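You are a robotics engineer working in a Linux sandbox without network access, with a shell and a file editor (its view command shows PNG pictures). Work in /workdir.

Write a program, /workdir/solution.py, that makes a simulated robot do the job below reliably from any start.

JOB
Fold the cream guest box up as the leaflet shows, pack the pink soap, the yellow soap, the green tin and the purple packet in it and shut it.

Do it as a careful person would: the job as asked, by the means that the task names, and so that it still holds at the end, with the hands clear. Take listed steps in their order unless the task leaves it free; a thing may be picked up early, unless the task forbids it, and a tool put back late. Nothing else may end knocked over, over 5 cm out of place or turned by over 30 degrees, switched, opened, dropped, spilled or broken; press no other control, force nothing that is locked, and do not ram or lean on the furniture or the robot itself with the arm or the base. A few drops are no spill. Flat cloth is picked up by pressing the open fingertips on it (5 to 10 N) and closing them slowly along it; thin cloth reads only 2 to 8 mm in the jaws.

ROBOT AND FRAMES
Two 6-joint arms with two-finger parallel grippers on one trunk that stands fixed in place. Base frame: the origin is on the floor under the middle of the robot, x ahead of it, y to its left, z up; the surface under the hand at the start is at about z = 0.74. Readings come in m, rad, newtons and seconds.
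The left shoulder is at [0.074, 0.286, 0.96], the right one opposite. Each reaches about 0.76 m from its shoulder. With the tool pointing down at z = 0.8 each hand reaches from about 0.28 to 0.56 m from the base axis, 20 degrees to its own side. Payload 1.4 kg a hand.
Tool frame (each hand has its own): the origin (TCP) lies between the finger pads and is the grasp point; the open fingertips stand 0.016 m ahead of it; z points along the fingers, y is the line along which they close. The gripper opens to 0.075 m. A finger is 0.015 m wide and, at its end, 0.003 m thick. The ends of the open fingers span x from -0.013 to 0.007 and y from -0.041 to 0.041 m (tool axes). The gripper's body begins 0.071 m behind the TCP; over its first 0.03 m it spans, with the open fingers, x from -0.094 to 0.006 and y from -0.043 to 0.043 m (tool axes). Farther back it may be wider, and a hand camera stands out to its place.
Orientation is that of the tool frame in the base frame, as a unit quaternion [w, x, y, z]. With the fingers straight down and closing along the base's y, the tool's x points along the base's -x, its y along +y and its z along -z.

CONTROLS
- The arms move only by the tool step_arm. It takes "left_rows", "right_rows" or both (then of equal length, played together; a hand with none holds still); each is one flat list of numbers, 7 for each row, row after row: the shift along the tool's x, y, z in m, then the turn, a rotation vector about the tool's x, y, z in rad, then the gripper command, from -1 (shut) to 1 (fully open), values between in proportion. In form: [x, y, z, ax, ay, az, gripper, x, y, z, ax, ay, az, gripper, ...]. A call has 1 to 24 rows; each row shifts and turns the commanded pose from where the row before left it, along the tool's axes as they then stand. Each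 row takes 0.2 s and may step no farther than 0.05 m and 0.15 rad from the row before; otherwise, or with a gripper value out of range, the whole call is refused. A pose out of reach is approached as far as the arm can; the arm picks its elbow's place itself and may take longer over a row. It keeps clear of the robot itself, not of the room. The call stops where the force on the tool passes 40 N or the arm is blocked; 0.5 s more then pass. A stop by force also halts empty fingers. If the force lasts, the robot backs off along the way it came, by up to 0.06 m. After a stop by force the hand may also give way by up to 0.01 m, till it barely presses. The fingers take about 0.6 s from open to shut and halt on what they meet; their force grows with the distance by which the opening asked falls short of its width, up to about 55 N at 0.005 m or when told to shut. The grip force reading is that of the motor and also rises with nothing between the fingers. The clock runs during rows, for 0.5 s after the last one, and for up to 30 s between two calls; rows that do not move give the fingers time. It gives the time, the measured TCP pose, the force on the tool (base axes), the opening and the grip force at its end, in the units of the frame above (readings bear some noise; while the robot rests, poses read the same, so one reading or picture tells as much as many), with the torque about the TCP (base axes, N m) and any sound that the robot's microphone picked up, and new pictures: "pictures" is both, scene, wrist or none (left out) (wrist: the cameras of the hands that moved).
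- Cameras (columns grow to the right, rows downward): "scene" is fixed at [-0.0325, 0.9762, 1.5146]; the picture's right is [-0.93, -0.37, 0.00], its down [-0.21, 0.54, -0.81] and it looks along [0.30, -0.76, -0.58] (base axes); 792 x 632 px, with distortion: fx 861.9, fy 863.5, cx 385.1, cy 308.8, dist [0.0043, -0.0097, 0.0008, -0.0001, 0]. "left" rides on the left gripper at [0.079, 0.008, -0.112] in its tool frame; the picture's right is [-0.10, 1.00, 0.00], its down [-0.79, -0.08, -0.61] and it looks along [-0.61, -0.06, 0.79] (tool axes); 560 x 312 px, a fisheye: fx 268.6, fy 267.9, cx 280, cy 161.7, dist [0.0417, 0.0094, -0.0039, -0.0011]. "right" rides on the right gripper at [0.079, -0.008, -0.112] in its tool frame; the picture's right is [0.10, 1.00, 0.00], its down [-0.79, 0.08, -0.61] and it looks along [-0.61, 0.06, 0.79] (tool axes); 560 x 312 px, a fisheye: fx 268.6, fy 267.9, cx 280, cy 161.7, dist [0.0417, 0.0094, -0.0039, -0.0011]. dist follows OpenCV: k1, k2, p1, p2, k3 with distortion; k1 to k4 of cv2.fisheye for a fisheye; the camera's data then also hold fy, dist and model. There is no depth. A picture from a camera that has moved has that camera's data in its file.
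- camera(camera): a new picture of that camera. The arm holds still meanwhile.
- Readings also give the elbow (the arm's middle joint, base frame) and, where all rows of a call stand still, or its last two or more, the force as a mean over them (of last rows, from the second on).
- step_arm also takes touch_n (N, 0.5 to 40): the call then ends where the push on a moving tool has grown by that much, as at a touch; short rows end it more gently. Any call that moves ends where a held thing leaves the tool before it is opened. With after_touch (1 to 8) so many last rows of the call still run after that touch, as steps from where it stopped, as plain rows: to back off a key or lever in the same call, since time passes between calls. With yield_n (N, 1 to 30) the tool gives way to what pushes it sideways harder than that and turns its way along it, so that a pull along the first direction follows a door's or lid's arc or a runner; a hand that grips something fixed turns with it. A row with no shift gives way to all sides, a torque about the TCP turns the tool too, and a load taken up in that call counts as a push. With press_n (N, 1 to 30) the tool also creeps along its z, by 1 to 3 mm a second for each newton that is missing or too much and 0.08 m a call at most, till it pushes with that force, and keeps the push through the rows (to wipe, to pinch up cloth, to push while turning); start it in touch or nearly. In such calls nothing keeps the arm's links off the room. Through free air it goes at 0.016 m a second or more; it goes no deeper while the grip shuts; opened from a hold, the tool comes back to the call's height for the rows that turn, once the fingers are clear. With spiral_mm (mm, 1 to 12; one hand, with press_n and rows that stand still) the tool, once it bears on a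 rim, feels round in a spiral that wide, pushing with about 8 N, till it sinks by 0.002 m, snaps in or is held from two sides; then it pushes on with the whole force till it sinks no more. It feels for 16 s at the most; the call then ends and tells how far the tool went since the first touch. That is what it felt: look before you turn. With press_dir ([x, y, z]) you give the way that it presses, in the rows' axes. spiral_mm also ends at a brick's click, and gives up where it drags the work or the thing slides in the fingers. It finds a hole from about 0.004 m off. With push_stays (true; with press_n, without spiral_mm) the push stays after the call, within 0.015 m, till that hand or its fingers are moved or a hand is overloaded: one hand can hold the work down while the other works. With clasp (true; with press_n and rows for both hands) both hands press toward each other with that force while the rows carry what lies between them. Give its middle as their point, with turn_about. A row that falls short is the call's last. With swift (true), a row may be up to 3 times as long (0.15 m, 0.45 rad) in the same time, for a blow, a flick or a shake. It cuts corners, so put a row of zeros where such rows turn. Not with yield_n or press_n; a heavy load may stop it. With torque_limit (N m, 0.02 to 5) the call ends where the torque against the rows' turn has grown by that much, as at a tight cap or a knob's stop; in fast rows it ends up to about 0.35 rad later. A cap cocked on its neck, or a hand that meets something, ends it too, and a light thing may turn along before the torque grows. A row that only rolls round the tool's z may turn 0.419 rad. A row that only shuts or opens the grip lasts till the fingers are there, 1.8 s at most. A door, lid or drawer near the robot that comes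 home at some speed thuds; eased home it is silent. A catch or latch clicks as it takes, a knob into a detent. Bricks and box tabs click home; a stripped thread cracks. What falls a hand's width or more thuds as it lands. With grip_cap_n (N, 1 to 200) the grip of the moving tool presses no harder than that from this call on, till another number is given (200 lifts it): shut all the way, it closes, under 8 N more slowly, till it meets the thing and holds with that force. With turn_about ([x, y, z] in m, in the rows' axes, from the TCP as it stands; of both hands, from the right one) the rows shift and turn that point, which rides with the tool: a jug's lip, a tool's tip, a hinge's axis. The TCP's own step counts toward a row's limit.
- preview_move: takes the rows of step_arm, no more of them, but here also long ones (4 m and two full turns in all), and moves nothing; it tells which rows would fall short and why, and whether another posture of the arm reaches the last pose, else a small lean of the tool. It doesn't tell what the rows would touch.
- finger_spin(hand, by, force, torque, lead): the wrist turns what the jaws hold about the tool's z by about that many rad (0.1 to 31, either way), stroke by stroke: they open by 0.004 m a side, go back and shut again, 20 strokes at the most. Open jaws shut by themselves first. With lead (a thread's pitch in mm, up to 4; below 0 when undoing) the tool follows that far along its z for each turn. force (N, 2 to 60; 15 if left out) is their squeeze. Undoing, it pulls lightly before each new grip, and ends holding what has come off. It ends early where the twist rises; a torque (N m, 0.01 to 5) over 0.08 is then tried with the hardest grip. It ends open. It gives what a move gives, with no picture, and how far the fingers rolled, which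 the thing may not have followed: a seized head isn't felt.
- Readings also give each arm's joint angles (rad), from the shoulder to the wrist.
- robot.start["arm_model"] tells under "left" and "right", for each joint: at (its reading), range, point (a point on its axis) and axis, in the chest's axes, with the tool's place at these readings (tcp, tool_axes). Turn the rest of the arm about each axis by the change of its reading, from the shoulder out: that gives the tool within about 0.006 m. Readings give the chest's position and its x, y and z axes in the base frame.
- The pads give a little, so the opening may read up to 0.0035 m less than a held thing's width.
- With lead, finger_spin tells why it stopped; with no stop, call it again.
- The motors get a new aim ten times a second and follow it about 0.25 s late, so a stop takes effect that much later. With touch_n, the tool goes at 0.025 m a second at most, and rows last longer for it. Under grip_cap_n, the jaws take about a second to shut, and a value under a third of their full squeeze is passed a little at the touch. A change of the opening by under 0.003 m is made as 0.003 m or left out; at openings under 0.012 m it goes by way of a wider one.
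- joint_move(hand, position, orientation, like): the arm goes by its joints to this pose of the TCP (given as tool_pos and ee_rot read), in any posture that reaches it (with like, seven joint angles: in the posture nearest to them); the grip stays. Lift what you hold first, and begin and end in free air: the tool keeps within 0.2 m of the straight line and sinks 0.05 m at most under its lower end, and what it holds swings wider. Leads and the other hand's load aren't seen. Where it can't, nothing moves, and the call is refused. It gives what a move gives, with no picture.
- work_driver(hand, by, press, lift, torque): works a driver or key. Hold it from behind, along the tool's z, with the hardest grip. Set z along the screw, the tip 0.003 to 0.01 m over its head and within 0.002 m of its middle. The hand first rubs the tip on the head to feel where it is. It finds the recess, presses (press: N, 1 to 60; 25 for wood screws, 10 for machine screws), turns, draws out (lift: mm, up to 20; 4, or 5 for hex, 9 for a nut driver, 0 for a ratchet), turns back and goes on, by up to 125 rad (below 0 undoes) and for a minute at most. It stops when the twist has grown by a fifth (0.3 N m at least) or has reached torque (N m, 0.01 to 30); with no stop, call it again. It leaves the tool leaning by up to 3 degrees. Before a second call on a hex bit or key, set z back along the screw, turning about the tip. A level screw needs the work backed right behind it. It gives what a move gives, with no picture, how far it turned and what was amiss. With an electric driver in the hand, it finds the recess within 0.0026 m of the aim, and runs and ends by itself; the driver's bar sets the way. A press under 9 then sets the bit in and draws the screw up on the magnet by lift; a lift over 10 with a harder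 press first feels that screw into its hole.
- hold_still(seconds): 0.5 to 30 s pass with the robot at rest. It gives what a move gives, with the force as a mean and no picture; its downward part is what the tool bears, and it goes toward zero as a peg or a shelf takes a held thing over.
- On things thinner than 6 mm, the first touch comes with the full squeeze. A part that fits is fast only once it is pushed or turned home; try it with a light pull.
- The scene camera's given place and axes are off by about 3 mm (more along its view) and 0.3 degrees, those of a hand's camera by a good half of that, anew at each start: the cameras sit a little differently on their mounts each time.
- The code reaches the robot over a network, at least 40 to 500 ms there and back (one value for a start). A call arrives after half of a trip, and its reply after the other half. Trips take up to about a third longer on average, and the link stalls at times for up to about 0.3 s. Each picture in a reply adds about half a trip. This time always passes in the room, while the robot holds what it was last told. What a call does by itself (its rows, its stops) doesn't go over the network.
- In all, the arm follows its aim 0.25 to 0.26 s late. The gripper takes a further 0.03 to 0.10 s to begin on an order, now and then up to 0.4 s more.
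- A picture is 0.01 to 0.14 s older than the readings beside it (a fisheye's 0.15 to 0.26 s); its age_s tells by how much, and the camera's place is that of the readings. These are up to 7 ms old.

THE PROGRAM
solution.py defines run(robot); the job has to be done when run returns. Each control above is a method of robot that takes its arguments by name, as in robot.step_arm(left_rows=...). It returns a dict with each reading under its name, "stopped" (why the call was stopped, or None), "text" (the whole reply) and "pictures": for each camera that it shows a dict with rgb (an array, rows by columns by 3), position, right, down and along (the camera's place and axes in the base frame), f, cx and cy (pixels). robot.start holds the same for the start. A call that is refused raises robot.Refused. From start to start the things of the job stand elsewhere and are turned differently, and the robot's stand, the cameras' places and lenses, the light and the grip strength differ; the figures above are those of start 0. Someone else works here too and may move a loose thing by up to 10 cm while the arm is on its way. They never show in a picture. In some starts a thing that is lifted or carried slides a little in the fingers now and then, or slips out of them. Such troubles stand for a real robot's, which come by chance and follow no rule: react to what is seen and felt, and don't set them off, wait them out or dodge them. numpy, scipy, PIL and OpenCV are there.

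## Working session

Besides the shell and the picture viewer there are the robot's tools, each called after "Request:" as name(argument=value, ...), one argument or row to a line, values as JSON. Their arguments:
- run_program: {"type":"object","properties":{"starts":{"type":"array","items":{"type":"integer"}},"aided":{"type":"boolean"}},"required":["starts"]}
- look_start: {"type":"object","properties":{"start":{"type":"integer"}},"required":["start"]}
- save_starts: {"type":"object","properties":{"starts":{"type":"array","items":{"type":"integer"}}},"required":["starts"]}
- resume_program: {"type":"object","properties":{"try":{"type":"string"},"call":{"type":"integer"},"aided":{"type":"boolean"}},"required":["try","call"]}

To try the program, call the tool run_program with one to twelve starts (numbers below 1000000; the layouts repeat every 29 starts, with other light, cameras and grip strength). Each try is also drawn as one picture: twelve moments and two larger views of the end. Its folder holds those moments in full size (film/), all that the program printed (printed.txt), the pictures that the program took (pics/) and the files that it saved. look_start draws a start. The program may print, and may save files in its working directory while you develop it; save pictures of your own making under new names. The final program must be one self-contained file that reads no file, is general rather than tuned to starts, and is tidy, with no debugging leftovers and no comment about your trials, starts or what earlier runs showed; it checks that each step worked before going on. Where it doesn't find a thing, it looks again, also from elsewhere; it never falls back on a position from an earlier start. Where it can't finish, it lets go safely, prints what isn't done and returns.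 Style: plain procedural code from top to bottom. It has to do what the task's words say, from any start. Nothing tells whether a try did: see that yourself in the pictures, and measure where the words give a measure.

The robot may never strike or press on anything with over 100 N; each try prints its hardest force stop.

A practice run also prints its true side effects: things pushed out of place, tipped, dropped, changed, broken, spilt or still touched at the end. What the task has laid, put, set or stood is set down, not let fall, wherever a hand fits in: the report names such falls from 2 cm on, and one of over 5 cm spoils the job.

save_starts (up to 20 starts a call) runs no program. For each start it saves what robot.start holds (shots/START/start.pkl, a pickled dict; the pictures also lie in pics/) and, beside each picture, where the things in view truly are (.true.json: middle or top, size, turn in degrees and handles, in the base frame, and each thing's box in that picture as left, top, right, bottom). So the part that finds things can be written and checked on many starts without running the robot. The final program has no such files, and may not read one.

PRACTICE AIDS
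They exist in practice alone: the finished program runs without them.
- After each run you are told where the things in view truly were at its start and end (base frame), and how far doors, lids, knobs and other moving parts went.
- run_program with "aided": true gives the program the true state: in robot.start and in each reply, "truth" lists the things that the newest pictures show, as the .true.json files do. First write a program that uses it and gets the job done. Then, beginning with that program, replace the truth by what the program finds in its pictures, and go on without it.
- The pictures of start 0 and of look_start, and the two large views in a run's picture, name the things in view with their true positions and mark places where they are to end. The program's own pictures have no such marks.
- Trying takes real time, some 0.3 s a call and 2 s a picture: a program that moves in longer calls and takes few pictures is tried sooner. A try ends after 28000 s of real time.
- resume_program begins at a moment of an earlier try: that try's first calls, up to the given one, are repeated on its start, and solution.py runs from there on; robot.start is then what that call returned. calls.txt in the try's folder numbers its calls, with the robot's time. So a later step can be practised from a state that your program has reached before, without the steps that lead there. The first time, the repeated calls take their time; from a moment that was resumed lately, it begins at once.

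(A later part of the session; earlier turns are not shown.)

Request:
run_program(
  starts=[257,255,263,236,245],
  aided=true,
)

```text
start 257: the program ran to its end; ended at 714 s after 415 calls; force stops 0; side effects: none; picture: runs/090_start257/film.png
truly, at the start (base frame, m): cream guest box middle [0.477, 0.159, 0.741], turned -62.0 degrees; pink soap middle [0.549, -0.231, 0.756], turned 69.0 degrees; cream guest box inside top [0.479, 0.16, 0.743], turned -62.0 degrees; yellow soap middle [0.58, -0.152, 0.756], turned 69.0 degrees; green tin middle [0.478, -0.203, 0.755], turned 69.0 degrees; purple packet middle [0.509, -0.125, 0.756], turned 69.0 degrees; cream guest box inner wall middle [0.361, 0.096, 0.741], turned to 0.0 degrees (shut 90.0, open 0.0); cream guest box left front ear middle [0.35, 0.21, 0.741], turned to -0.0 degrees (shut 90.0, open 0.0); cream guest box wall top middle [0.381, 0.107, 0.741], turned to -0.0 degrees (shut 90.0, open 0.0); cream guest box front wall middle [0.401, 0.118, 0.741], turned to -0.0 degrees (shut 90.0, open 0.0); cream guest box left side middle [0.427, 0.252, 0.741], turned to 0.0 degrees (shut 90.0, open 0.0); cream guest box right front ear middle [0.451, 0.024, 0.741], turned to -0.0 degrees (shut 90.0, open 0.0); muddy handkerchief middle [0.147, -0.632, 0.761], its own corners [[0.267, -0.552, 0.761], [0.074, -0.512, 0.761], [0.033, -0.707, 0.761], [0.226, -0.747, 0.761]], 100% lying open; cream guest box right side middle [0.528, 0.065, 0.741], turned to 0.0 degrees (shut 90.0, open 0.0); cream guest box left back ear middle [0.502, 0.292, 0.741], turned to 0.0 degrees (shut 90.0, open 0.0); cream guest box back wall middle [0.553, 0.2, 0.741], turned to -0.0 degrees (shut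 90.0, open 0.0)
truly, at the end (base frame, m): cream guest box middle [0.383, 0.138, 0.741], turned 2.0 degrees; pink soap middle [0.549, -0.231, 0.756], turned 69.0 degrees; cream guest box inside top [0.383, 0.14, 0.743], turned 2.0 degrees; yellow soap middle [0.58, -0.152, 0.756], turned 69.0 degrees; green tin middle [0.478, -0.203, 0.755], turned 69.0 degrees; purple packet middle [0.509, -0.125, 0.756], turned 69.0 degrees; cream guest box lid flap middle [0.376, 0.382, 0.742], turned to -0.0 degrees (shut 90.0, open 0.0); cream guest box left lid wing middle [0.282, 0.305, 0.742], turned to 0.0 degrees (shut 90.0, open 0.0); cream guest box lid middle [0.378, 0.305, 0.742], turned to -0.1 degrees (shut 90.0, open 0.0); cream guest box left back ear middle [0.317, 0.2, 0.761], turned to 86.9 degrees (shut 90.0, open 0.0); cream guest box right lid wing middle [0.475, 0.31, 0.742], turned to 0.2 degrees (shut 90.0, open 0.0); cream guest box back wall middle [0.381, 0.224, 0.742], turned to 0.0 degrees (shut 90.0, open 0.0); cherry wood tray middle [0.529, -0.178, 0.746], turned 69.0 degrees; cream guest box right back ear middle [0.446, 0.204, 0.761], turned to 87.1 degrees (shut 90.0, open 0.0); cream guest box left side middle [0.296, 0.135, 0.761], turned to 88.7 degrees (shut 90.0, open 0.0); cream guest box left front ear middle [0.322, 0.073, 0.761], turned to 89.5 degrees (shut 90.0, open 0.0)
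truly, parts that move: cream guest box inner wall turns from 90 (shut) to 0 (open) degrees: 0 at the start, -3.2 to 110 on the way, 93.2 at the end; cream guest box left front ear turns from 90 (shut) to 0 (open) degrees: -0 at the start, -13.1 to 146.8 on the way, 89.5 at the end; cream guest box wall top turns from 90 (shut) to 0 (open) degrees: -0 at the start, -0.2 to 97.9 on the way, 85.7 at the end; cream guest box front wall turns from 90 (shut) to 0 (open) degrees: -0 at the start, -1.6 to 89.9 on the way, 89.2 at the end; cream guest box left side turns from 90 (shut) to 0 (open) degrees: 0 at the start, 0 to 142.4 on the way, 88.7 at the end; cream guest box right front ear turns from 90 (shut) to 0 (open) degrees: -0 at the start, -21.3 to 147.1 on the way, 89.5 at the end; cream guest box right side turns from 90 (shut) to 0 (open) degrees: 0 at the start, 0 to 145.4 on the way, 88.7 at the end; cream guest box left back ear turns from 90 (shut) to 0 (open) degrees: 0 at the start, -13.4 to 146.1 on the way, 86.9 at the end

start 255: the program ran to its end; ended at 771 s after 423 calls; force stops 0; side effects: none; picture: runs/090_start255/film.png
truly, at the start (base frame, m): cream guest box middle [0.406, 0.219, 0.741], turned -28.0 degrees; pink soap middle [0.348, -0.244, 0.756], turned 89.0 degrees; cream guest box inside top [0.407, 0.221, 0.743], turned -28.0 degrees; yellow soap middle [0.349, -0.16, 0.756], turned 89.0 degrees; green tin middle [0.272, -0.243, 0.755], turned 89.0 degrees; purple packet middle [0.273, -0.159, 0.756], turned 89.0 degrees; cream guest box inner wall middle [0.344, 0.103, 0.741], turned to 0.0 degrees (shut 90.0, open 0.0); cream guest box wall top middle [0.355, 0.123, 0.741], turned to -0.0 degrees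 (shut 90.0, open 0.0); cherry wood tray middle [0.31, -0.201, 0.746], turned 89.0 degrees; cream guest box front wall middle [0.365, 0.143, 0.741], turned to -0.0 degrees (shut 90.0, open 0.0); cream guest box left front ear middle [0.271, 0.192, 0.741], turned to -0.0 degrees (shut 90.0, open 0.0); cream guest box left side middle [0.312, 0.269, 0.741], turned to 0.0 degrees (shut 90.0, open 0.0); cream guest box right front ear middle [0.458, 0.092, 0.741], turned to -0.0 degrees (shut 90.0, open 0.0); cream guest box right side middle [0.5, 0.169, 0.741], turned to 0.0 degrees (shut 90.0, open 0.0); cream guest box back wall middle [0.446, 0.295, 0.741], turned to -0.0 degrees (shut 90.0, open 0.0); cream guest box left back ear middle [0.353, 0.344, 0.741], turned to 0.0 degrees (shut 90.0, open 0.0)
truly, at the end (base frame, m): cream guest box middle [0.372, 0.143, 0.741], turned 1.0 degrees; pink soap middle [0.348, -0.244, 0.756], turned 89.0 degrees; cream guest box inside top [0.372, 0.144, 0.743], turned 1.0 degrees; yellow soap middle [0.349, -0.16, 0.756], turned 89.0 degrees; green tin middle [0.272, -0.243, 0.755], turned 89.0 degrees; purple packet middle [0.273, -0.159, 0.756], turned 89.0 degrees; cherry wood tray middle [0.31, -0.201, 0.746], turned 89.0 degrees; cream guest box lid flap middle [0.368, 0.387, 0.741], turned to 0.0 degrees (shut 90.0, open 0.0); cream guest box left lid wing middle [0.273, 0.311, 0.742], turned to 0.0 degrees (shut 90.0, open 0.0); cream guest box lid middle [0.369, 0.31, 0.742], turned to -0.0 degrees (shut 90.0, open 0.0); cream guest box left back ear middle [0.306, 0.206, 0.761], turned to 87.2 degrees (shut 90.0, open 0.0); cream guest box right lid wing middle [0.466, 0.314, 0.742], turned to 0.1 degrees (shut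 90.0, open 0.0); cream guest box back wall middle [0.371, 0.229, 0.742], turned to 0.0 degrees (shut 90.0, open 0.0); cream guest box right back ear middle [0.436, 0.208, 0.761], turned to 87.0 degrees (shut 90.0, open 0.0); cream guest box left side middle [0.285, 0.142, 0.761], turned to 88.6 degrees (shut 90.0, open 0.0); cream guest box right side middle [0.459, 0.144, 0.761], turned to 88.6 degrees (shut 90.0, open 0.0)
truly, parts that move: cream guest box inner wall turns from 90 (shut) to 0 (open) degrees: 0 at the start, -1.2 to 110.8 on the way, 94.3 at the end; cream guest box wall top turns from 90 (shut) to 0 (open) degrees: -0 at the start, -0.1 to 97.9 on the way, 84.6 at the end; cream guest box front wall turns from 90 (shut) to 0 (open) degrees: -0 at the start, -1.7 to 90.3 on the way, 89.2 at the end; cream guest box left front ear turns from 90 (shut) to 0 (open) degrees: -0 at the start, -15.1 to 147.1 on the way, 89.5 at the end; cream guest box left side turns from 90 (shut) to 0 (open) degrees: 0 at the start, 0 to 143.3 on the way, 88.6 at the end; cream guest box right front ear turns from 90 (shut) to 0 (open) degrees: -0 at the start, -16.8 to 146.4 on the way, 89.5 at the end; cream guest box right side turns from 90 (shut) to 0 (open) degrees: 0 at the start, 0 to 143.7 on the way, 88.6 at the end; cream guest box back wall turns from 90 (shut) to 0 (open) degrees: -0 at the start, -0.2 to 0.3 on the way, 0 at the end

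start 263: the program ran to its end; ended at 854 s after 409 calls; force stops 0; side effects: none; picture: runs/090_start263/film.png
truly, at the start (base frame, m): cream guest box middle [0.524, 0.194, 0.741], turned -13.0 degrees; pink soap middle [0.401, -0.181, 0.756], turned -3.0 degrees; cream guest box inside top [0.525, 0.195, 0.743], turned -13.0 degrees; yellow soap middle [0.485, -0.185, 0.756], turned -3.0 degrees; green tin middle [0.404, -0.106, 0.755], turned -3.0 degrees; purple packet middle [0.488, -0.109, 0.756], turned -3.0 degrees; cream guest box left front ear middle [0.402, 0.131, 0.741], turned to -0.0 degrees (shut 90.0, open 0.0); muddy handkerchief middle [0.147, -0.582, 0.761], its own corners [[0.267, -0.502, 0.761], [0.074, -0.462, 0.761], [0.033, -0.657, 0.761], [0.226, -0.697, 0.761]], 100% lying open; cream guest box left side middle [0.421, 0.217, 0.741], turned to 0.0 degrees (shut 90.0, open 0.0); cream guest box inner wall middle [0.496, 0.065, 0.741], turned to 0.0 degrees (shut 90.0, open 0.0); cream guest box wall top middle [0.501, 0.087, 0.741], turned to -0.0 degrees (shut 90.0, open 0.0); cream guest box front wall middle [0.506, 0.109, 0.741], turned to -0.0 degrees (shut 90.0, open 0.0); cherry wood tray middle [0.444, -0.145, 0.746], turned -3.0 degrees; damp guest towel middle [0.502, -0.622, 0.775], its own corners [[0.593, -0.591, 0.763], [0.494, -0.536, 0.763], [0.344, -0.714, 0.763], [0.599, -0.728, 0.764]], 49% lying open; cream guest box left back ear middle [0.44, 0.3, 0.741], turned to 0.0 degrees (shut 90.0, open 0.0); cream guest box right front ear middle [0.609, 0.085, 0.741], turned to -0.0 degrees (shut 90.0, open 0.0)
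truly, at the end (base frame, m): cream guest box middle [0.377, 0.142, 0.741], turned 0.0 degrees; pink soap middle [0.401, -0.181, 0.756], turned -3.0 degrees; cream guest box inside top [0.377, 0.144, 0.743], turned 0.0 degrees; yellow soap middle [0.485, -0.185, 0.756], turned -3.0 degrees; green tin middle [0.404, -0.106, 0.755], turned -3.0 degrees; purple packet middle [0.488, -0.109, 0.756], turned -3.0 degrees; cream guest box lid flap middle [0.375, 0.386, 0.741], turned to 0.0 degrees (shut 90.0, open 0.0); cream guest box left lid wing middle [0.279, 0.311, 0.742], turned to 0.0 degrees (shut 90.0, open 0.0); cream guest box lid middle [0.376, 0.309, 0.742], turned to -0.0 degrees (shut 90.0, open 0.0); cherry wood tray middle [0.444, -0.145, 0.746], turned -3.0 degrees; cream guest box left back ear middle [0.312, 0.206, 0.761], turned to 87.1 degrees (shut 90.0, open 0.0); cream guest box right lid wing middle [0.472, 0.313, 0.742], turned to 0.1 degrees (shut 90.0, open 0.0); cream guest box back wall middle [0.376, 0.228, 0.742], turned to 0.0 degrees (shut 90.0, open 0.0); cream guest box right back ear middle [0.441, 0.207, 0.761], turned to 87.3 degrees (shut 90.0, open 0.0); cream guest box left side middle [0.29, 0.141, 0.761], turned to 88.3 degrees (shut 90.0, open 0.0); cream guest box right side middle [0.464, 0.143, 0.761], turned to 88.3 degrees (shut 90.0, open 0.0)
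truly, parts that move: cream guest box left front ear turns from 90 (shut) to 0 (open) degrees: -0 at the start, -14.5 to 146.6 on the way, 89.5 at the end; cream guest box left side turns from 90 (shut) to 0 (open) degrees: 0 at the start, 0 to 143.1 on the way, 88.3 at the end; cream guest box inner wall turns from 90 (shut) to 0 (open) degrees: 0 at the start, -3.6 to 109.8 on the way, 97.7 at the end; cream guest box wall top turns from 90 (shut) to 0 (open) degrees: -0 at the start, -0.1 to 98.1 on the way, 81.1 at the end; cream guest box front wall turns from 90 (shut) to 0 (open) degrees: -0 at the start, -1.4 to 89.9 on the way, 89.3 at the end; cream guest box left back ear turns from 90 (shut) to 0 (open) degrees: 0 at the start, -14.8 to 146.5 on the way, 87.1 at the end; cream guest box right front ear turns from 90 (shut) to 0 (open) degrees: -0 at the start, -17.5 to 146.9 on the way, 89.5 at the end; cream guest box left lid wing turns from 90 (shut) to 0 (open) degrees: 0 at the start, 0 to 0 on the way, 0 at the end

start 236: the program ran to its end; ended at 760 s after 432 calls; force stops 2, the hardest at 59 N; side effects: none; picture: runs/090_start236/film.png
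truly, at the start (base frame, m): cream guest box middle [0.478, 0.199, 0.741], turned -18.0 degrees; pink soap middle [0.398, -0.18, 0.756], turned 12.0 degrees; cream guest box inside top [0.479, 0.201, 0.743], turned -18.0 degrees; yellow soap middle [0.48, -0.163, 0.756], turned 12.0 degrees; green tin middle [0.383, -0.105, 0.755], turned 12.0 degrees; purple packet middle [0.465, -0.088, 0.756], turned 12.0 degrees; cherry wood tray middle [0.432, -0.134, 0.746], turned 12.0 degrees; cream guest box left front ear middle [0.351, 0.148, 0.741], turned to -0.0 degrees (shut 90.0, open 0.0); cream guest box left side middle [0.377, 0.232, 0.741], turned to 0.0 degrees (shut 90.0, open 0.0); cream guest box wall top middle [0.445, 0.095, 0.741], turned to -0.0 degrees (shut 90.0, open 0.0); cream guest box inner wall middle [0.438, 0.074, 0.741], turned to 0.0 degrees (shut 90.0, open 0.0); cream guest box front wall middle [0.452, 0.117, 0.741], turned to -0.0 degrees (shut 90.0, open 0.0); cream guest box left back ear middle [0.404, 0.313, 0.741], turned to 0.0 degrees (shut 90.0, open 0.0); cream guest box back wall middle [0.505, 0.281, 0.741], turned to -0.0 degrees (shut 90.0, open 0.0); cream guest box right front ear middle [0.552, 0.083, 0.741], turned to -0.0 degrees (shut 90.0, open 0.0); cream guest box right side middle [0.58, 0.166, 0.741], turned to 0.0 degrees (shut 90.0, open 0.0)
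truly, at the end (base frame, m): cream guest box middle [0.372, 0.146, 0.741], turned -2.0 degrees; pink soap middle [0.398, -0.18, 0.756], turned 12.0 degrees; cream guest box inside top [0.372, 0.148, 0.743], turned -2.0 degrees; yellow soap middle [0.48, -0.163, 0.756], turned 12.0 degrees; green tin middle [0.383, -0.105, 0.755], turned 12.0 degrees; purple packet middle [0.465, -0.088, 0.756], turned 12.0 degrees; cream guest box lid flap middle [0.379, 0.39, 0.742], turned to 0.0 degrees (shut 90.0, open 0.0); cream guest box left lid wing middle [0.28, 0.318, 0.742], turned to 0.0 degrees (shut 90.0, open 0.0); cream guest box lid middle [0.377, 0.313, 0.742], turned to -0.1 degrees (shut 90.0, open 0.0); cherry wood tray middle [0.432, -0.134, 0.746], turned 12.0 degrees; cream guest box left back ear middle [0.309, 0.213, 0.761], turned to 86.3 degrees (shut 90.0, open 0.0); cream guest box back wall middle [0.375, 0.232, 0.742], turned to 0.1 degrees (shut 90.0, open 0.0); cream guest box right lid wing middle [0.473, 0.313, 0.742], turned to 0.3 degrees (shut 90.0, open 0.0); cream guest box right back ear middle [0.439, 0.209, 0.761], turned to 87.2 degrees (shut 90.0, open 0.0); cream guest box left side middle [0.285, 0.148, 0.761], turned to 88.7 degrees (shut 90.0, open 0.0); cream guest box wall top middle [0.371, 0.083, 0.781], turned to 86.1 degrees (shut 90.0, open 0.0)
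truly, parts that move: cream guest box left front ear turns from 90 (shut) to 0 (open) degrees: -0 at the start, -8 to 146.5 on the way, 89.5 at the end; cream guest box left side turns from 90 (shut) to 0 (open) degrees: 0 at the start, 0 to 140 on the way, 88.7 at the end; cream guest box wall top turns from 90 (shut) to 0 (open) degrees: -0 at the start, -0.3 to 98.7 on the way, 86.1 at the end; cream guest box inner wall turns from 90 (shut) to 0 (open) degrees: 0 at the start, -4 to 110.8 on the way, 92.8 at the end; cream guest box front wall turns from 90 (shut) to 0 (open) degrees: -0 at the start, -2 to 91 on the way, 89.2 at the end; cream guest box left back ear turns from 90 (shut) to 0 (open) degrees: 0 at the start, -8.3 to 146.8 on the way, 86.3 at the end; cream guest box back wall turns from 90 (shut) to 0 (open) degrees: -0 at the start, -0.3 to 5.1 on the way, 0.1 at the end; cream guest box right front ear turns from 90 (shut) to 0 (open) degrees: -0 at the start, -14.6 to 146.7 on the way, 89.5 at the end

start 245: the program ran to its end; ended at 712 s after 409 calls; force stops 0; side effects: none; picture: runs/090_start245/film.png
truly, at the start (base frame, m): cream guest box middle [0.391, 0.182, 0.741], turned -30.0 degrees; pink soap middle [0.397, -0.226, 0.756], turned 19.0 degrees; cream guest box inside top [0.391, 0.184, 0.743], turned -30.0 degrees; yellow soap middle [0.476, -0.199, 0.756], turned 19.0 degrees; green tin middle [0.372, -0.154, 0.755], turned 19.0 degrees; purple packet middle [0.451, -0.127, 0.756], turned 19.0 degrees; cream guest box inner wall middle [0.324, 0.069, 0.741], turned to 0.0 degrees (shut 90.0, open 0.0); cream guest box wall top middle [0.335, 0.088, 0.741], turned to -0.0 degrees (shut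 90.0, open 0.0); cream guest box left front ear middle [0.255, 0.16, 0.741], turned to -0.0 degrees (shut 90.0, open 0.0); cream guest box front wall middle [0.347, 0.108, 0.741], turned to -0.0 degrees (shut 90.0, open 0.0); cream guest box left side middle [0.299, 0.236, 0.741], turned to 0.0 degrees (shut 90.0, open 0.0); damp guest towel middle [0.402, -0.672, 0.775], its own corners [[0.493, -0.641, 0.763], [0.394, -0.586, 0.763], [0.244, -0.764, 0.763], [0.499, -0.778, 0.764]], 49% lying open; cream guest box right front ear middle [0.438, 0.053, 0.741], turned to -0.0 degrees (shut 90.0, open 0.0); muddy handkerchief middle [0.047, -0.632, 0.761], its own corners [[0.167, -0.552, 0.761], [-0.026, -0.512, 0.761], [-0.067, -0.707, 0.761], [0.126, -0.747, 0.761]], 100% lying open; cream guest box right side middle [0.482, 0.129, 0.741], turned to 0.0 degrees (shut 90.0, open 0.0); cream guest box left back ear middle [0.342, 0.31, 0.741], turned to 0.0 degrees (shut 90.0, open 0.0)
truly, at the end (base frame, m): cream guest box middle [0.38, 0.146, 0.742], turned 1.0 degrees; pink soap middle [0.397, -0.226, 0.756], turned 19.0 degrees; cream guest box inside top [0.38, 0.148, 0.743], turned 1.0 degrees; yellow soap middle [0.476, -0.199, 0.756], turned 19.0 degrees; green tin middle [0.372, -0.154, 0.755], turned 19.0 degrees; purple packet middle [0.451, -0.127, 0.756], turned 19.0 degrees; cream guest box lid flap middle [0.376, 0.39, 0.742], turned to 0.1 degrees (shut 90.0, open 0.0); cream guest box left lid wing middle [0.281, 0.315, 0.742], turned to 0.4 degrees (shut 90.0, open 0.0); cherry wood tray middle [0.424, -0.177, 0.746], turned 19.0 degrees; cream guest box lid middle [0.377, 0.313, 0.742], turned to -0.0 degrees (shut 90.0, open 0.0); cream guest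 box left back ear middle [0.314, 0.21, 0.761], turned to 86.6 degrees (shut 90.0, open 0.0); cream guest box right lid wing middle [0.474, 0.317, 0.742], turned to 0.2 degrees (shut 90.0, open 0.0); cream guest box back wall middle [0.379, 0.232, 0.742], turned to 0.0 degrees (shut 90.0, open 0.0); cream guest box right back ear middle [0.443, 0.211, 0.761], turned to 87.0 degrees (shut 90.0, open 0.0); cream guest box left side middle [0.293, 0.145, 0.761], turned to 88.9 degrees (shut 90.0, open 0.0); cream guest box right side middle [0.466, 0.147, 0.761], turned to 89.7 degrees (shut 90.0, open 0.0)
truly, parts that move: cream guest box inner wall turns from 90 (shut) to 0 (open) degrees: 0 at the start, -3.2 to 110.7 on the way, 90.7 at the end; cream guest box wall top turns from 90 (shut) to 0 (open) degrees: -0 at the start, -0.2 to 98 on the way, 88.3 at the end; cream guest box left front ear turns from 90 (shut) to 0 (open) degrees: -0 at the start, -10.3 to 148.4 on the way, 89.5 at the end; cream guest box front wall turns from 90 (shut) to 0 (open) degrees: -0 at the start, -2.6 to 90.7 on the way, 89.2 at the end; cream guest box left side turns from 90 (shut) to 0 (open) degrees: 0 at the start, 0 to 141 on the way, 88.9 at the end; cream guest box right front ear turns from 90 (shut) to 0 (open) degrees: -0 at the start, -32.9 to 146.6 on the way, 89.5 at the end; cream guest box right side turns from 90 (shut) to 0 (open) degrees: 0 at the start, 0 to 149.5 on the way, 89.7 at the end; cream guest box left back ear turns from 90 (shut) to 0 (open) degrees: 0 at the start, -10.6 to 146.2 on the way, 86.6 at the end
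```

```bash
cd /workdir && for s in 257 255 263 245; do echo == $s; awk '/MARK fold_front/,/END/' runs/090_start$s/log.txt | awk '/ pin l/,/END/' | grep -v "scoop\|feel_tabl\|unpin\|LOOK\|ERR\|END" | cut -c1-130; done; echo == 236;  awk '/MARK lock_front/,/END/' runs/090_start236/log.txt | cut -c1-700; grep -n "PRINT" runs/090*/log.txt | cut -c1-200
```

```text
== 257
618 . pin l:-23.2,24.5,11.0 F0,-0,1 g0.0/38  
620 . pin l:-23.2,24.8,1.2 F-0,0,22 g0.0/37  
644 . raise_fro r:0.7,-120.3,44.6 F-3,-7,3 g2.0/54 pin-0,-1,23  WT=52 IW=14
646 . raise_fro r:1.3,-100.3,47.8 F-1,-3,1 g2.0/54 pin-1,-1,21  WT=81
648 . raise_fro r:0.8,-80.4,78.5 F-1,-5,-1 g2.0/54 pin-1,-0,24  FW=66 WT=31 IW=-3
650 . raise_fro r:2.6,-98.7,68.0 F3,5,1 g2.0/53 pin1,1,24  FW=39 WT=50 IW=3
651 . raise_fro r:0.1,-99.9,89.4 F0,-0,-1 g19.8/0 pin-0,1,27  FW=31 WT=40 IW=1
653 MARK lock_front call 376
660 . push_fron r:-10.5,-124.7,54.2 F-2,-2,2 g41.6/0 pin0,0,22 box2,-1,-0 
664 . push_fron r:-10.0,-39.6,41.4 F-1,-1,5 g44.9/1 pin-1,1,24 box2,-1,-0 LS=90 RS=89 lfe=94 rfe=89 FW=83 WT=93 IW=11
666 . press_inn r:-10.5,-39.6,37.8 F-2,0,8 g44.9/2 pin-2,-1,22 box2,-1,-0 WT=94 IW=15
666 . press_inn r:-9.0,-42.5,31.4 F-2,-3,10 g42.2/1 pin-1,-1,22 box2,-1,-0 LS=92 FW=85 WT=91 IW=32
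668 . press_inn r:-10.2,-47.1,16.6 F1,1,6 g39.6/1 pin-0,-1,24 box2,-1,-0 LS=90 lfe=89 FW=88 WT=98 IW=53
670 . lock_fron r:-13.0,-53.3,8.3 F0,1,3 g32.0/1 pin-0,-0,24 box2,-1,-0 IW=46
671 . lock_fron r:-13.4,-57.0,6.8 F-1,-0,4 g23.4/6 pin-0,0,22 box2,-1,-0 WT=96 IW=61
672 . lock_fron r:-13.7,-57.7,6.4 F-1,-3,5 g21.1/26 pin-0,0,23 box2,-1,-0 WT=90 IW=70
672    !! s ['stopped in row 3 (right hand): the held thing left the tool']
676 . lock_fron r:-13.4,-61.8,5.5 F0,1,3 g12.5/1 pin1,0,24 box3,0,1 LS=88 WT=70 IW=104
677 . slide_tab r:-13.1,-62.5,8.0 F1,1,-1 g12.9/1 pin0,1,22 box3,0,1 
679 . slide_tab r:-13.1,-64.4,10.4 F-1,0,0 g9.2/9 pin0,-0,24 box3,0,1 FW=90 IW=110
679    !! s ['heard: click, click']
681 . slide_tab r:-13.0,-63.3,9.8 F-0,0,13 g9.2/10 pin1,0,23 box3,0,1 WT=80 IW=100
683 . slide_tab r:-11.4,-65.4,5.7 F1,4,1 g14.2/0 pin1,-1,20 box3,0,1 IW=98
685 . lock_fron r:-11.9,-65.7,5.4 F-0,-1,0 g24.1/0 pin1,-0,23 box3,0,1 
686 . lock_fron r:-9.5,-63.1,60.5 F0,1,-1 g24.1/0 pin-0,-0,23 box3,0,1 
690 . press_wal r:-11.6,-59.8,45.3 F-0,-1,18 g0.0/39 pin0,-0,22 box3,0,1 WT=85 IW=94
692 . press_wal r:-10.2,-62.0,85.9 F-0,-0,0 g0.0/40 pin1,-0,22 box3,0,1 
704 PRINT not done: folding the box, packing it, shutting it (practice ends here)
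== 255
565 . pin l:-24.6,24.7,11.8 F-2,-0,1 g0.0/43  
567 . pin l:-23.8,24.3,3.8 F-1,0,26 g0.0/43  
593 . raise_fro r:-3.2,-116.6,40.8 F-2,-5,2 g2.0/56 pin-1,-0,26  FW=13 WT=45 IW=16
596 . raise_fro r:-1.9,-100.2,42.1 F-4,-3,1 g2.0/55 pin-1,-0,25  WT=76
598 . raise_fro r:-4.3,-80.0,70.9 F-1,-5,-2 g2.0/56 pin0,1,27  FW=69 WT=23 IW=-1
600 . raise_fro r:-0.7,-98.7,61.4 F3,3,-1 g2.0/56 pin0,1,28  FW=42 WT=42 IW=6
601 . raise_fro r:0.9,-100.0,88.0 F4,3,-2 g20.0/0 pin-1,1,27  FW=32 WT=38
604 MARK lock_front call 330
612 . push_fron r:-11.2,-124.8,53.4 F-1,-2,0 g41.6/0 pin0,0,24  
616 . push_fron r:-7.5,-39.4,38.6 F-1,-0,5 g44.9/2 pin-1,-0,26  LS=89 RS=89 lfe=91 rfe=91 FW=83 WT=90 IW=15
617 . press_inn r:-7.5,-40.6,33.7 F-2,-1,7 g42.3/2 pin0,-0,24  LS=90 RS=90 WT=93 IW=19
618 . press_inn r:-6.8,-43.3,27.0 F-1,-1,8 g42.1/1 pin-0,0,26  lfe=89 rfe=89 FW=86 WT=90 IW=40
620 . press_inn r:-6.0,-49.7,17.5 F3,4,4 g35.6/1 pin-1,0,26  FW=88 WT=98 IW=53
622 . lock_fron r:-13.9,-53.3,2.6 F-2,0,-0 g32.9/2 pin-0,-1,27  WT=96 IW=46
622    !! s ['stopped in row 2 (right hand): the held thing left the tool']
627 . lock_fron r:-14.1,-56.0,2.1 F0,1,3 g23.1/8 pin1,-0,25 box3,1,0 IW=62
628 . lock_fron r:-14.1,-56.6,2.2 F-1,-1,4 g22.4/29 pin0,0,25 box3,1,0 WT=94 IW=65
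630 . lock_fron r:-14.2,-60.0,3.0 F-1,-2,3 g15.5/16 pin0,0,26 box3,1,0 LS=88 RS=88 WT=75 IW=95
630    !! s ['stopped in row 3 (right hand): the held thing left the tool']
634 . slide_tab r:-13.4,-61.0,8.9 F-0,0,-1 g13.9/2 pin1,-0,26 box3,1,0 WT=72 IW=100
636 . slide_tab r:-13.4,-63.0,9.5 F-0,-0,1 g8.7/27 pin1,-0,25 box3,1,0 FW=90 WT=70 IW=110
639 . slide_tab r:-12.5,-65.5,10.4 F-0,0,22 g8.7/27 pin0,-0,26 box3,1,0 
641 . slide_tab r:-14.2,-63.6,2.8 F-1,-1,2 g13.7/0 pin0,1,26 box3,1,0 IW=108
643 . slide_tab r:-13.4,-61.5,7.7 F1,2,-4 g14.0/2 pin-0,-0,27 box3,1,0 IW=101
645 . slide_tab r:-13.9,-63.7,7.5 F1,-1,1 g8.7/26 pin1,0,26 box3,1,0 IW=110
647 . slide_tab r:-14.4,-65.0,8.4 F1,1,21 g8.7/26 pin2,1,26 box3,1,0 
650 . slide_tab r:-15.0,-61.3,3.9 F-1,-1,-1 g13.9/1 pin0,-1,25 box3,1,0 IW=103
651 . slide_tab r:-16.2,-60.2,8.9 F3,4,-3 g14.0/2 pin0,1,24 box3,1,0 WT=71 IW=101
653 . slide_tab r:-14.8,-64.0,8.6 F-1,-1,0 g8.7/26 pin0,-1,26 box3,1,0 IW=110
655 . slide_tab r:-14.2,-63.5,10.9 F-0,-0,23 g8.8/26 pin0,0,25 box3,1,0 
658 . slide_tab r:-15.8,-64.2,2.8 F-1,0,3 g13.8/0 pin-1,-1,25 box3,1,0 IW=108
659 . slide_tab r:-16.0,-61.0,7.3 F0,0,-2 g14.0/2 pin1,1,26 box3,1,0 IW=101
661 . slide_tab r:-15.2,-63.4,7.6 F0,-1,-0 g8.7/26 pin1,-0,26 box3,1,0 WT=69 IW=111
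664 . slide_tab r:-13.9,-64.3,9.6 F-2,-0,22 g8.7/26 pin-0,0,25 box3,1,0 
666 . slide_tab r:-17.2,-63.4,2.4 F-3,-3,1 g13.7/0 pin-0,-0,27 box3,1,0 IW=108
667 . slide_tab r:-16.4,-61.5,7.8 F1,2,-2 g14.0/2 pin1,2,27 box3,1,0 WT=71 IW=101
669 . slide_tab r:-15.7,-64.0,7.7 F0,-0,-0 g8.7/26 pin-0,-1,26 box3,1,0 IW=110
672 . slide_tab r:-15.1,-65.2,9.1 F-0,2,21 g8.7/26 pin0,-1,26 box3,1,0 
674 . slide_tab r:-15.8,-64.8,2.9 F1,4,0 g13.7/0 pin1,0,26 box3,1,0 IW=108
676 . slide_tab r:-16.5,-61.7,8.4 F0,2,-3 g14.0/2 pin0,-0,25 box3,1,0 IW=101
678 . slide_tab r:-16.7,-63.8,8.5 F2,0,-0 g8.7/26 pin-0,0,26 box3,1,0 WT=69 IW=111
680 . slide_tab r:-15.6,-65.4,9.8 F-0,1,21 g8.7/26 pin1,-0,24 box3,1,0 
682 . slide_tab r:-16.6,-64.7,3.0 F0,2,0 g13.8/0 pin-0,-0,25 box3,1,0 IW=108
684 . lock_fron r:-13.2,-60.7,3.6 F0,2,-0 g23.9/0 pin2,0,26 box3,1,0 FW=88 IW=93
685 . lock_fron r:-12.8,-58.9,61.5 F-1,-3,-1 g23.8/0 pin0,-0,25 box3,2,0 LS=86 RS=86 lfe=87 rfe=87 FW=52 WT=54 IW=65
690 . press_wal r:-11.5,-58.9,42.6 F-1,-0,18 g0.0/43 pin1,0,23 box3,2,0 LS=90 RS=90 lfe=89 rfe=88 IW=70
692 . press_wal r:-9.7,-59.9,84.3 F-1,-0,-2 g0.0/44 pin-0,-0,26 box3,2,0 LS=86 RS=86 IW=65
694 MARK lock_front call 379
704 . push_fron r:-9.8,-69.0,23.5 F-2,-5,-1 g72.3/2 pin-0,0,25  FW=89
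708 . push_fron r:-10.5,-67.9,15.5 F-1,-2,3 g28.3/2 pin0,-1,25  lfe=93 rfe=93 FW=90 WT=67 IW=78
710 . lock_fron r:-12.5,-53.6,2.3 F1,3,-0 g31.9/3 pin-0,1,26  lfe=89 rfe=89 FW=86 WT=64
710    !! s ['stopped in row 2 (right hand): the held thing left the tool']
712    !! j ['stopped (right hand): the held thing left the tool']
717 . lock_fron r:-13.9,-60.6,2.4 F0,1,1 g23.3/4 pin0,1,27 box-0,-4,0 FW=88 IW=94
717    !! s ['stopped in row 3 (right hand): the held thing left the tool']
722 . lock_fron r:-13.3,-62.7,2.7 F-1,-0,2 g17.7/2 pin-0,-1,27 box-0,-3,0 WT=68 IW=98
723 . lock_fron r:-13.8,-64.8,2.9 F-1,-2,4 g13.7/5 pin0,0,25 box-0,-3,0 WT=71 IW=102
724 . slide_tab r:-14.4,-65.0,3.4 F-0,-3,-5 g13.4/4 pin-0,1,24 box-0,-3,0 FW=89
726 . slide_tab r:-14.1,-67.1,3.7 F0,0,-0 g8.8/23 pin-0,1,25 box-0,-3,0 LS=88 RS=88 IW=110
729 . slide_tab r:-13.2,-67.3,6.0 F-0,0,20 g8.8/22 pin-2,-0,26 box-0,-3,0 
731 . slide_tab r:-14.0,-67.6,2.6 F-2,-3,0 g13.8/0 pin0,-0,27 box-0,-3,0 IW=108
732 . slide_tab r:-12.3,-64.8,13.5 F-1,-0,-1 g13.8/0 pin1,-0,26 box-0,-3,0 
734 . slide_tab r:-12.4,-67.1,13.6 F-1,-1,-0 g9.1/8 pin1,-1,27 box-0,-3,0 WT=69 IW=111
734    !! s ['heard: click, click']
737 . slide_tab r:-11.1,-67.1,13.1 F0,-1,13 g9.4/9 pin1,0,27 box-0,-3,0 WT=80 IW=101
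739 . slide_tab r:-14.8,-67.7,2.7 F-3,-3,1 g14.3/0 pin-0,1,27 box-0,-3,0 
740 . lock_fron r:-12.9,-68.5,5.3 F0,-0,-0 g24.3/0 pin0,1,27 box-0,-3,0 
741 . lock_fron r:-7.6,-63.3,63.0 F2,3,-1 g24.3/0 pin-1,-0,28 box-0,-3,0 
746 . press_wal r:-10.4,-62.8,43.4 F-0,-0,18 g0.0/40 pin1,0,26 box-0,-3,0 WT=84 IW=95
748 . press_wal r:-9.3,-63.4,86.9 F-0,-0,-2 g0.0/40 pin-0,1,27 box-0,-3,0 
760 PRINT not done: folding the box, packing it, shutting it (practice ends here)
== 263
725 . pin l:-26.0,25.1,12.0 F-0,-1,-0 g0.0/41  
728 . pin l:-25.2,26.3,4.7 F-1,-0,28 g0.0/40  
759 . raise_fro r:0.5,-114.4,38.1 F-1,-6,2 g2.6/13 pin1,-2,26 box2,2,1 FW=16 WT=43 IW=15
761 . raise_fro r:0.6,-100.6,39.5 F0,-0,1 g2.6/13 pin0,-1,26 box2,2,1 FW=14 WT=74
764 . raise_fro r:1.1,-75.3,68.0 F-4,-8,-2 g2.9/14 pin0,1,26 box2,2,1 FW=76 WT=19 IW=-4
766 . raise_fro r:1.1,-95.3,59.2 F1,1,-1 g2.6/13 pin0,2,28 box2,2,1 FW=47 WT=38 IW=4
768 . raise_fro r:3.0,-97.7,88.2 F0,0,-1 g19.5/0 pin0,-1,26 box2,2,1 FW=37 WT=37
771 MARK lock_front call 368
781 . push_fron r:-11.1,-119.7,57.6 F0,-1,0 g42.4/0 pin-0,-0,25  
785 . push_fron r:-10.7,-39.8,40.3 F0,-1,5 g42.6/2 pin-0,0,26  LS=88 RS=88 lfe=91 rfe=90 FW=86 WT=89 IW=12
786 . press_inn r:-11.5,-41.1,32.9 F-1,0,7 g42.6/2 pin1,-2,25  LS=90 RS=90 WT=98 IW=18
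788 . press_inn r:-10.4,-44.4,26.9 F-1,0,9 g39.8/1 pin-0,-1,27  FW=88 IW=33
790 . press_inn r:-10.5,-48.2,18.4 F0,2,6 g36.1/1 pin-0,-1,26  IW=52
793 . lock_fron r:-14.7,-53.7,4.7 F1,2,-1 g31.2/5 pin-0,-0,28  IW=47
793    !! s ['stopped in row 2 (right hand): the held thing left the tool']
799 . lock_fron r:-14.7,-56.4,4.2 F-1,-0,2 g24.2/2 pin0,-0,28 box3,1,1 IW=59
800 . lock_fron r:-14.7,-58.6,3.9 F-2,-3,3 g19.8/7 pin-1,1,28 box3,1,1 WT=85 IW=78
800    !! s ['stopped in row 3 (right hand): the held thing left the tool']
806 . lock_fron r:-14.9,-61.4,4.2 F-1,0,2 g14.3/0 pin-1,1,29 box3,2,-0 LS=88 RS=88 FW=89 WT=70 IW=104
807 . slide_tab r:-11.6,-61.6,14.5 F-0,1,-1 g14.3/0 pin-0,1,29 box3,2,-0 
810 . slide_tab r:-12.0,-63.1,14.7 F0,-0,-0 g8.8/20 pin0,-1,28 box3,2,-0 IW=110
812 . slide_tab r:-13.9,-60.4,12.2 F-2,-0,22 g9.1/21 pin-0,0,28 box3,2,-0 WT=80 IW=101
812    !! s ['heard: click, click']
815 . slide_tab r:-11.3,-63.4,7.6 F-1,0,-0 g14.0/0 pin-1,1,27 box3,2,-0 IW=98
816 . lock_fron r:-11.2,-62.4,6.3 F-2,-0,1 g23.9/0 pin-1,0,28 box3,2,-0 
818 . lock_fron r:-10.5,-61.9,62.0 F-2,-4,-1 g23.9/0 pin0,1,29 box3,2,-0 
823 . press_wal r:-13.9,-59.9,42.7 F-1,-4,19 g0.0/40 pin0,2,30 box3,2,-0 
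826 . press_wal r:-9.3,-62.1,86.6 F0,-0,-0 g0.0/40 pin-1,1,29 box3,2,-0 
841 PRINT not done: folding the box, packing it, shutting it (practice ends here)
== 245
606 . pin l:-24.8,26.7,10.1 F0,-1,2 g0.0/45  
608 . pin l:-26.2,27.7,4.3 F-1,1,29 g0.0/45  
634 . raise_fro r:-3.6,-117.9,43.8 F-0,-5,2 g1.6/60 pin-1,1,28  FW=13 WT=46 IW=14
636 . raise_fro r:-3.3,-100.2,44.8 F-2,-3,0 g1.6/59 pin0,-1,28  FW=12 WT=77
639 . raise_fro r:-4.0,-76.9,75.6 F3,-0,-2 g1.6/59 pin-1,-1,27  rfe=88 FW=74 WT=21 IW=-3
640 . raise_fro r:-1.6,-98.2,65.6 F3,3,-2 g1.6/59 pin-1,1,29  FW=45 WT=41 IW=4
642 . raise_fro r:-0.0,-99.2,88.8 F0,0,-1 g19.6/0 pin0,1,28  FW=35 WT=38
644 MARK lock_front call 370
651 . push_fron r:-11.7,-120.9,57.0 F-2,-1,1 g42.3/0 pin1,-1,27  
654 . push_fron r:-11.1,-40.7,38.7 F-0,-1,4 g42.5/1 pin-1,1,27  LS=90 lfe=91 FW=84 WT=92 IW=13
656 . press_inn r:-9.6,-41.8,34.8 F2,3,7 g42.7/2 pin-1,-0,27  WT=94 IW=19
657 . press_inn r:-9.3,-46.5,22.8 F-2,-1,7 g42.5/1 pin-0,-1,28  lfe=90 rfe=90 FW=88 WT=98 IW=42
658 . press_inn r:-10.3,-51.6,16.0 F-1,1,5 g32.2/2 pin-1,-1,27  IW=58
660 . lock_fron r:-15.8,-53.8,3.4 F0,2,1 g31.7/1 pin0,-1,28  WT=95 IW=49
661 . lock_fron r:-15.4,-58.0,3.6 F1,3,0 g24.1/2 pin0,0,27  WT=97 IW=60
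663 . lock_fron r:-16.5,-57.8,3.3 F-1,-2,3 g21.8/24 pin1,1,28  WT=91 IW=68
664 . lock_fron r:-16.5,-61.8,4.0 F-2,-2,3 g14.8/7 pin1,0,28  LS=88 WT=73 IW=98
666 . slide_tab r:-16.4,-62.0,6.4 F-3,-1,-7 g14.9/7 pin-1,0,27  
668 . slide_tab r:-16.6,-65.0,5.9 F-1,-2,-5 g8.5/51 pin-1,0,27  FW=90 WT=70 IW=110
670 . slide_tab r:-16.6,-65.4,6.7 F-0,1,20 g8.5/51 pin0,1,26  
672 . slide_tab r:-16.7,-64.2,3.5 F-3,-4,0 g14.4/0 pin-0,1,30  IW=108
674 . slide_tab r:-14.0,-64.8,14.3 F-2,-3,1 g12.8/6 pin-1,-1,27  IW=103
676 . slide_tab r:-15.2,-65.3,15.2 F-1,-1,-0 g9.2/11 pin-0,2,29  IW=111
676    !! s ['heard: click, click']
678 . slide_tab r:-14.0,-65.2,13.5 F-2,-1,16 g9.4/13 pin-0,0,28  WT=80 IW=100
681 . slide_tab r:-14.9,-67.9,3.5 F-2,-0,2 g14.2/1 pin-0,0,29  
682 . lock_fron r:-14.4,-68.4,4.2 F0,0,-0 g24.3/0 pin-1,0,29  IW=99
683 . lock_fron r:-9.4,-61.1,62.5 F-1,-1,0 g24.3/0 pin1,1,29  
688 . press_wal r:-11.8,-59.9,43.5 F1,1,19 g0.0/42 pin-1,1,29  WT=88 IW=91
690 . press_wal r:-8.9,-62.5,86.0 F-4,-3,-1 g0.0/42 pin-1,1,28  
702 PRINT not done: folding the box, packing it, shutting it (practice ends here)
== 236
631 MARK lock_front call 360
639 . push_fron r:-11.9,-122.7,52.9 F-0,1,1 g41.8/0 pin-0,-0,26  
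642 . push_fron r:-9.5,-37.7,39.6 F0,-2,6 g44.8/1 pin-1,2,26  LS=89 RS=88 lfe=99 rfe=97 FW=91 WT=86 IW=12
644 . press_inn r:-9.6,-40.7,30.7 F-1,-0,8 g42.2/1 pin-1,0,26  LS=91 RS=91 lfe=94 rfe=94 WT=99 IW=19
646 . press_inn r:-8.8,-45.0,26.5 F1,1,8 g39.2/1 pin-1,-1,26  IW=32
648 . press_inn r:-9.8,-48.3,15.6 F1,1,4 g35.5/1 pin-0,2,28  lfe=92 rfe=92 IW=54
650 . lock_fron r:-14.0,-53.5,3.4 F1,2,2 g31.4/1 pin-0,0,28  lfe=89 rfe=89 FW=88 WT=96 IW=49
650    !! s ['stopped in row 2 (left hand): the force on the tool passed its limit at 40 N (the readings are from after the stop)']
651    STOP time_s: 650.9 | left_tool_pos: [0.3525, 0.1742, 0.7615] | left_ee_rot: [-0.021, -0.025, 0.969, -0.246] | left_wrist_force: [0.6, 0.5, -0.8] | left_ft_torque: [-0.03, 0.05, 0.03] | left_gripper_width: 0.0 | left_gripper_force: 0.0 | left_joint angles: [0.131, 0.641, 0.0, 2.037, 0.424, 1.073, 0.192] | left_elbow: [0.2359, 0.277, 1.1719] | right_tool_pos: [0.3593, 0.0924, 0.7623] | right_ee_rot: [0.178, -0.036, 0.983, 0.036] | right_wrist_force: [0.8, 2.1, 1.2] | right_ft_torque: [-0.02, 0.03, 0.01] | right_gripper_width: 0.0252 | right_gripper_force: 2.8 | right_joint angles: [0.932, 0.918, 0.0, 1.37, 0.569, 1.801, 0.824] | right_elbow: [0.1968, -0.1151, 1.12] | right joints allow 
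653 PRINT lock_front was stopped: stopped in row 2 (left hand): the force on the tool passed its limit at 40 N (the readings are from after the stop)
656 . let_go r:-18.1,-53.9,29.2 F4,5,-11 g40.7/14 pin-1,1,27  LS=88 RS=88 lfe=88 rfe=88 FW=74 WT=69 IW=50 BW=5
656    !! s ['stopped in row 2 (left hand): the force on the tool passed its limit at 59 N (the readings are from after the stop)']
658    STOP time_s: 657.5 | left_tool_pos: [0.3489, 0.1785, 0.7597] | left_ee_rot: [-0.025, -0.027, 0.972, -0.233] | left_wrist_force: [0.5, 0.6, 0.3] | left_ft_torque: [-0.01, 0.09, 0.02] | left_gripper_width: 0.0 | left_gripper_force: 0.0 | left_joint angles: [0.129, 0.639, 0.0, 2.044, 0.435, 1.098, 0.19] | left_elbow: [0.2358, 0.277, 1.1722] | right_tool_pos: [0.3522, 0.0925, 0.8133] | right_ee_rot: [0.188, -0.016, 0.981, 0.045] | right_wrist_force: [-0.9, -0.7, 0.9] | right_ft_torque: [0.02, -0.03, -0.05] | right_gripper_width: 0.044 | right_gripper_force: 0.1 | right_joint angles: [0.946, 0.791, 0.0, 1.391, 0.654, 1.815, 0.876] | right_elbow: [0.182, -0.1318, 1.146] | right joints allow
659 PRINT fold_front is begun again: stopped in row 2 (left hand): the force on the tool passed its limit at 59 N (the readings are from after the stop)
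662 . unpin l:-25.4,22.4,7.0 F-0,1,6 g13.3/0 box-2,1,-3 LS=84 RS=86 FW=52 WT=57 IW=30 BW=0
666 . unpin l:-21.7,24.0,18.0 F0,-1,-1 g15.9/0 box-2,1,-3 
677 MARK fold_front call 385
682 . pin l:-24.9,23.6,11.3 F0,1,2 g0.0/42 box-2,1,-3 
684 . pin l:-24.7,26.1,3.9 F-1,-1,27 g0.0/42 box-2,1,-3 
686 LOOK28 374,139,-2 e1.2,0.1,0.7 600/0.69/18  FW=49(51) WT=39(56) IW=48(30)
686 MARK lock_front call 392
696 . push_fron r:-7.6,-70.3,25.2 F2,-4,-2 g72.2/2 pin-1,-1,26  lfe=92 FW=88 WT=56
701 . push_fron r:-8.6,-67.6,20.2 F-1,-2,6 g28.1/2 pin0,1,28  LS=89 RS=89 lfe=94 rfe=94 FW=91 WT=90 IW=49
702 . lock_fron r:-10.5,-53.2,5.4 F1,3,1 g31.8/1 pin-0,1,28  lfe=89 rfe=89 FW=88 WT=94
704 . lock_fron r:-12.1,-57.2,4.0 F2,1,3 g21.5/34 pin0,1,26  WT=90 IW=69
705 . lock_fron r:-12.0,-57.8,4.1 F0,1,2 g21.1/23 pin0,0,24  IW=71
705    !! s ['stopped in row 3 (right hand): the held thing left the tool']
710 . lock_fron r:-11.6,-63.9,4.3 F-0,-0,2 g14.1/1 pin0,2,27  FW=90 WT=70 IW=108
711 . slide_tab r:-11.0,-63.2,14.9 F-0,1,-1 g14.1/0 pin-0,0,27  
713 . slide_tab r:-11.4,-65.2,15.0 F0,-1,-0 g8.9/30 pin-1,1,27  IW=110
716 . slide_tab r:-13.5,-64.6,15.4 F-1,-1,22 g8.9/30 pin-0,1,26  
718 . slide_tab r:-13.4,-63.7,5.0 F2,3,0 g13.7/0 pin0,1,27  IW=105
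720 . slide_tab r:-13.6,-63.7,15.4 F0,1,-0 g13.7/0 pin-0,1,27  
722 . slide_tab r:-13.9,-65.5,15.4 F-1,-1,0 g9.2/10 pin-0,1,28  IW=111
722    !! s ['heard: click, click']
724 . slide_tab r:-13.9,-64.4,14.5 F-1,-1,15 g9.2/10 pin-0,1,26  WT=80 IW=101
726 . slide_tab r:-16.1,-67.7,4.2 F-2,-2,2 g14.4/0 pin-1,0,27  IW=100
727 . lock_fron r:-15.0,-65.9,4.8 F-1,1,0 g24.4/0 pin-0,1,27  
729 . lock_fron r:-11.8,-63.8,61.9 F0,0,-1 g24.4/0 pin-1,1,27  
733 . press_wal r:-13.2,-60.0,44.1 F-1,-1,17 g0.0/41 pin-1,0,26  WT=85 IW=94
735 . press_wal r:-10.9,-62.6,88.7 F0,1,-2 g0.0/40 pin0,2,27  
738 . unpin l:-24.0,15.1,7.2 F0,1,8 g14.1/0  
742 . unpin l:-21.7,20.1,17.5 F0,-0,0 g15.9/0  
748 LOOK29 375,139,-2 e0.2,-0.9,-0.3 539/0.76/99 
748 PRINT not done: folding the box, packing it, shutting it (practice ends here)
759 END cpu 64 
runs/090_start236/log.txt:169:653 PRINT lock_front was stopped: stopped in row 2 (left hand): the force on the tool passed its limit at 40 N (the readings are from after the stop)
runs/090_start236/log.txt:173:659 PRINT fold_front is begun again: stopped in row 2 (left hand): the force on the tool passed its limit at 59 N (the readings are from after the stop)
runs/090_start236/log.txt:204:748 PRINT not done: folding the box, packing it, shutting it (practice ends here)
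runs/090_start245/log.txt:73:289 PRINT turn_up was stopped: the right side is not between the fingers
runs/090_start245/log.txt:195:702 PRINT not done: folding the box, packing it, shutting it (practice ends here)
runs/090_start255/log.txt:208:760 PRINT not done: folding the box, packing it, shutting it (practice ends here)
runs/090_start257/log.txt:82:307 PRINT turn_up was stopped: the right side is not between the fingers
runs/090_start257/log.txt:199:704 PRINT not done: folding the box, packing it, shutting it (practice ends here)
runs/090_start263/log.txt:188:841 PRINT not done: folding the box, packing it, shutting it (practice ends here)
```

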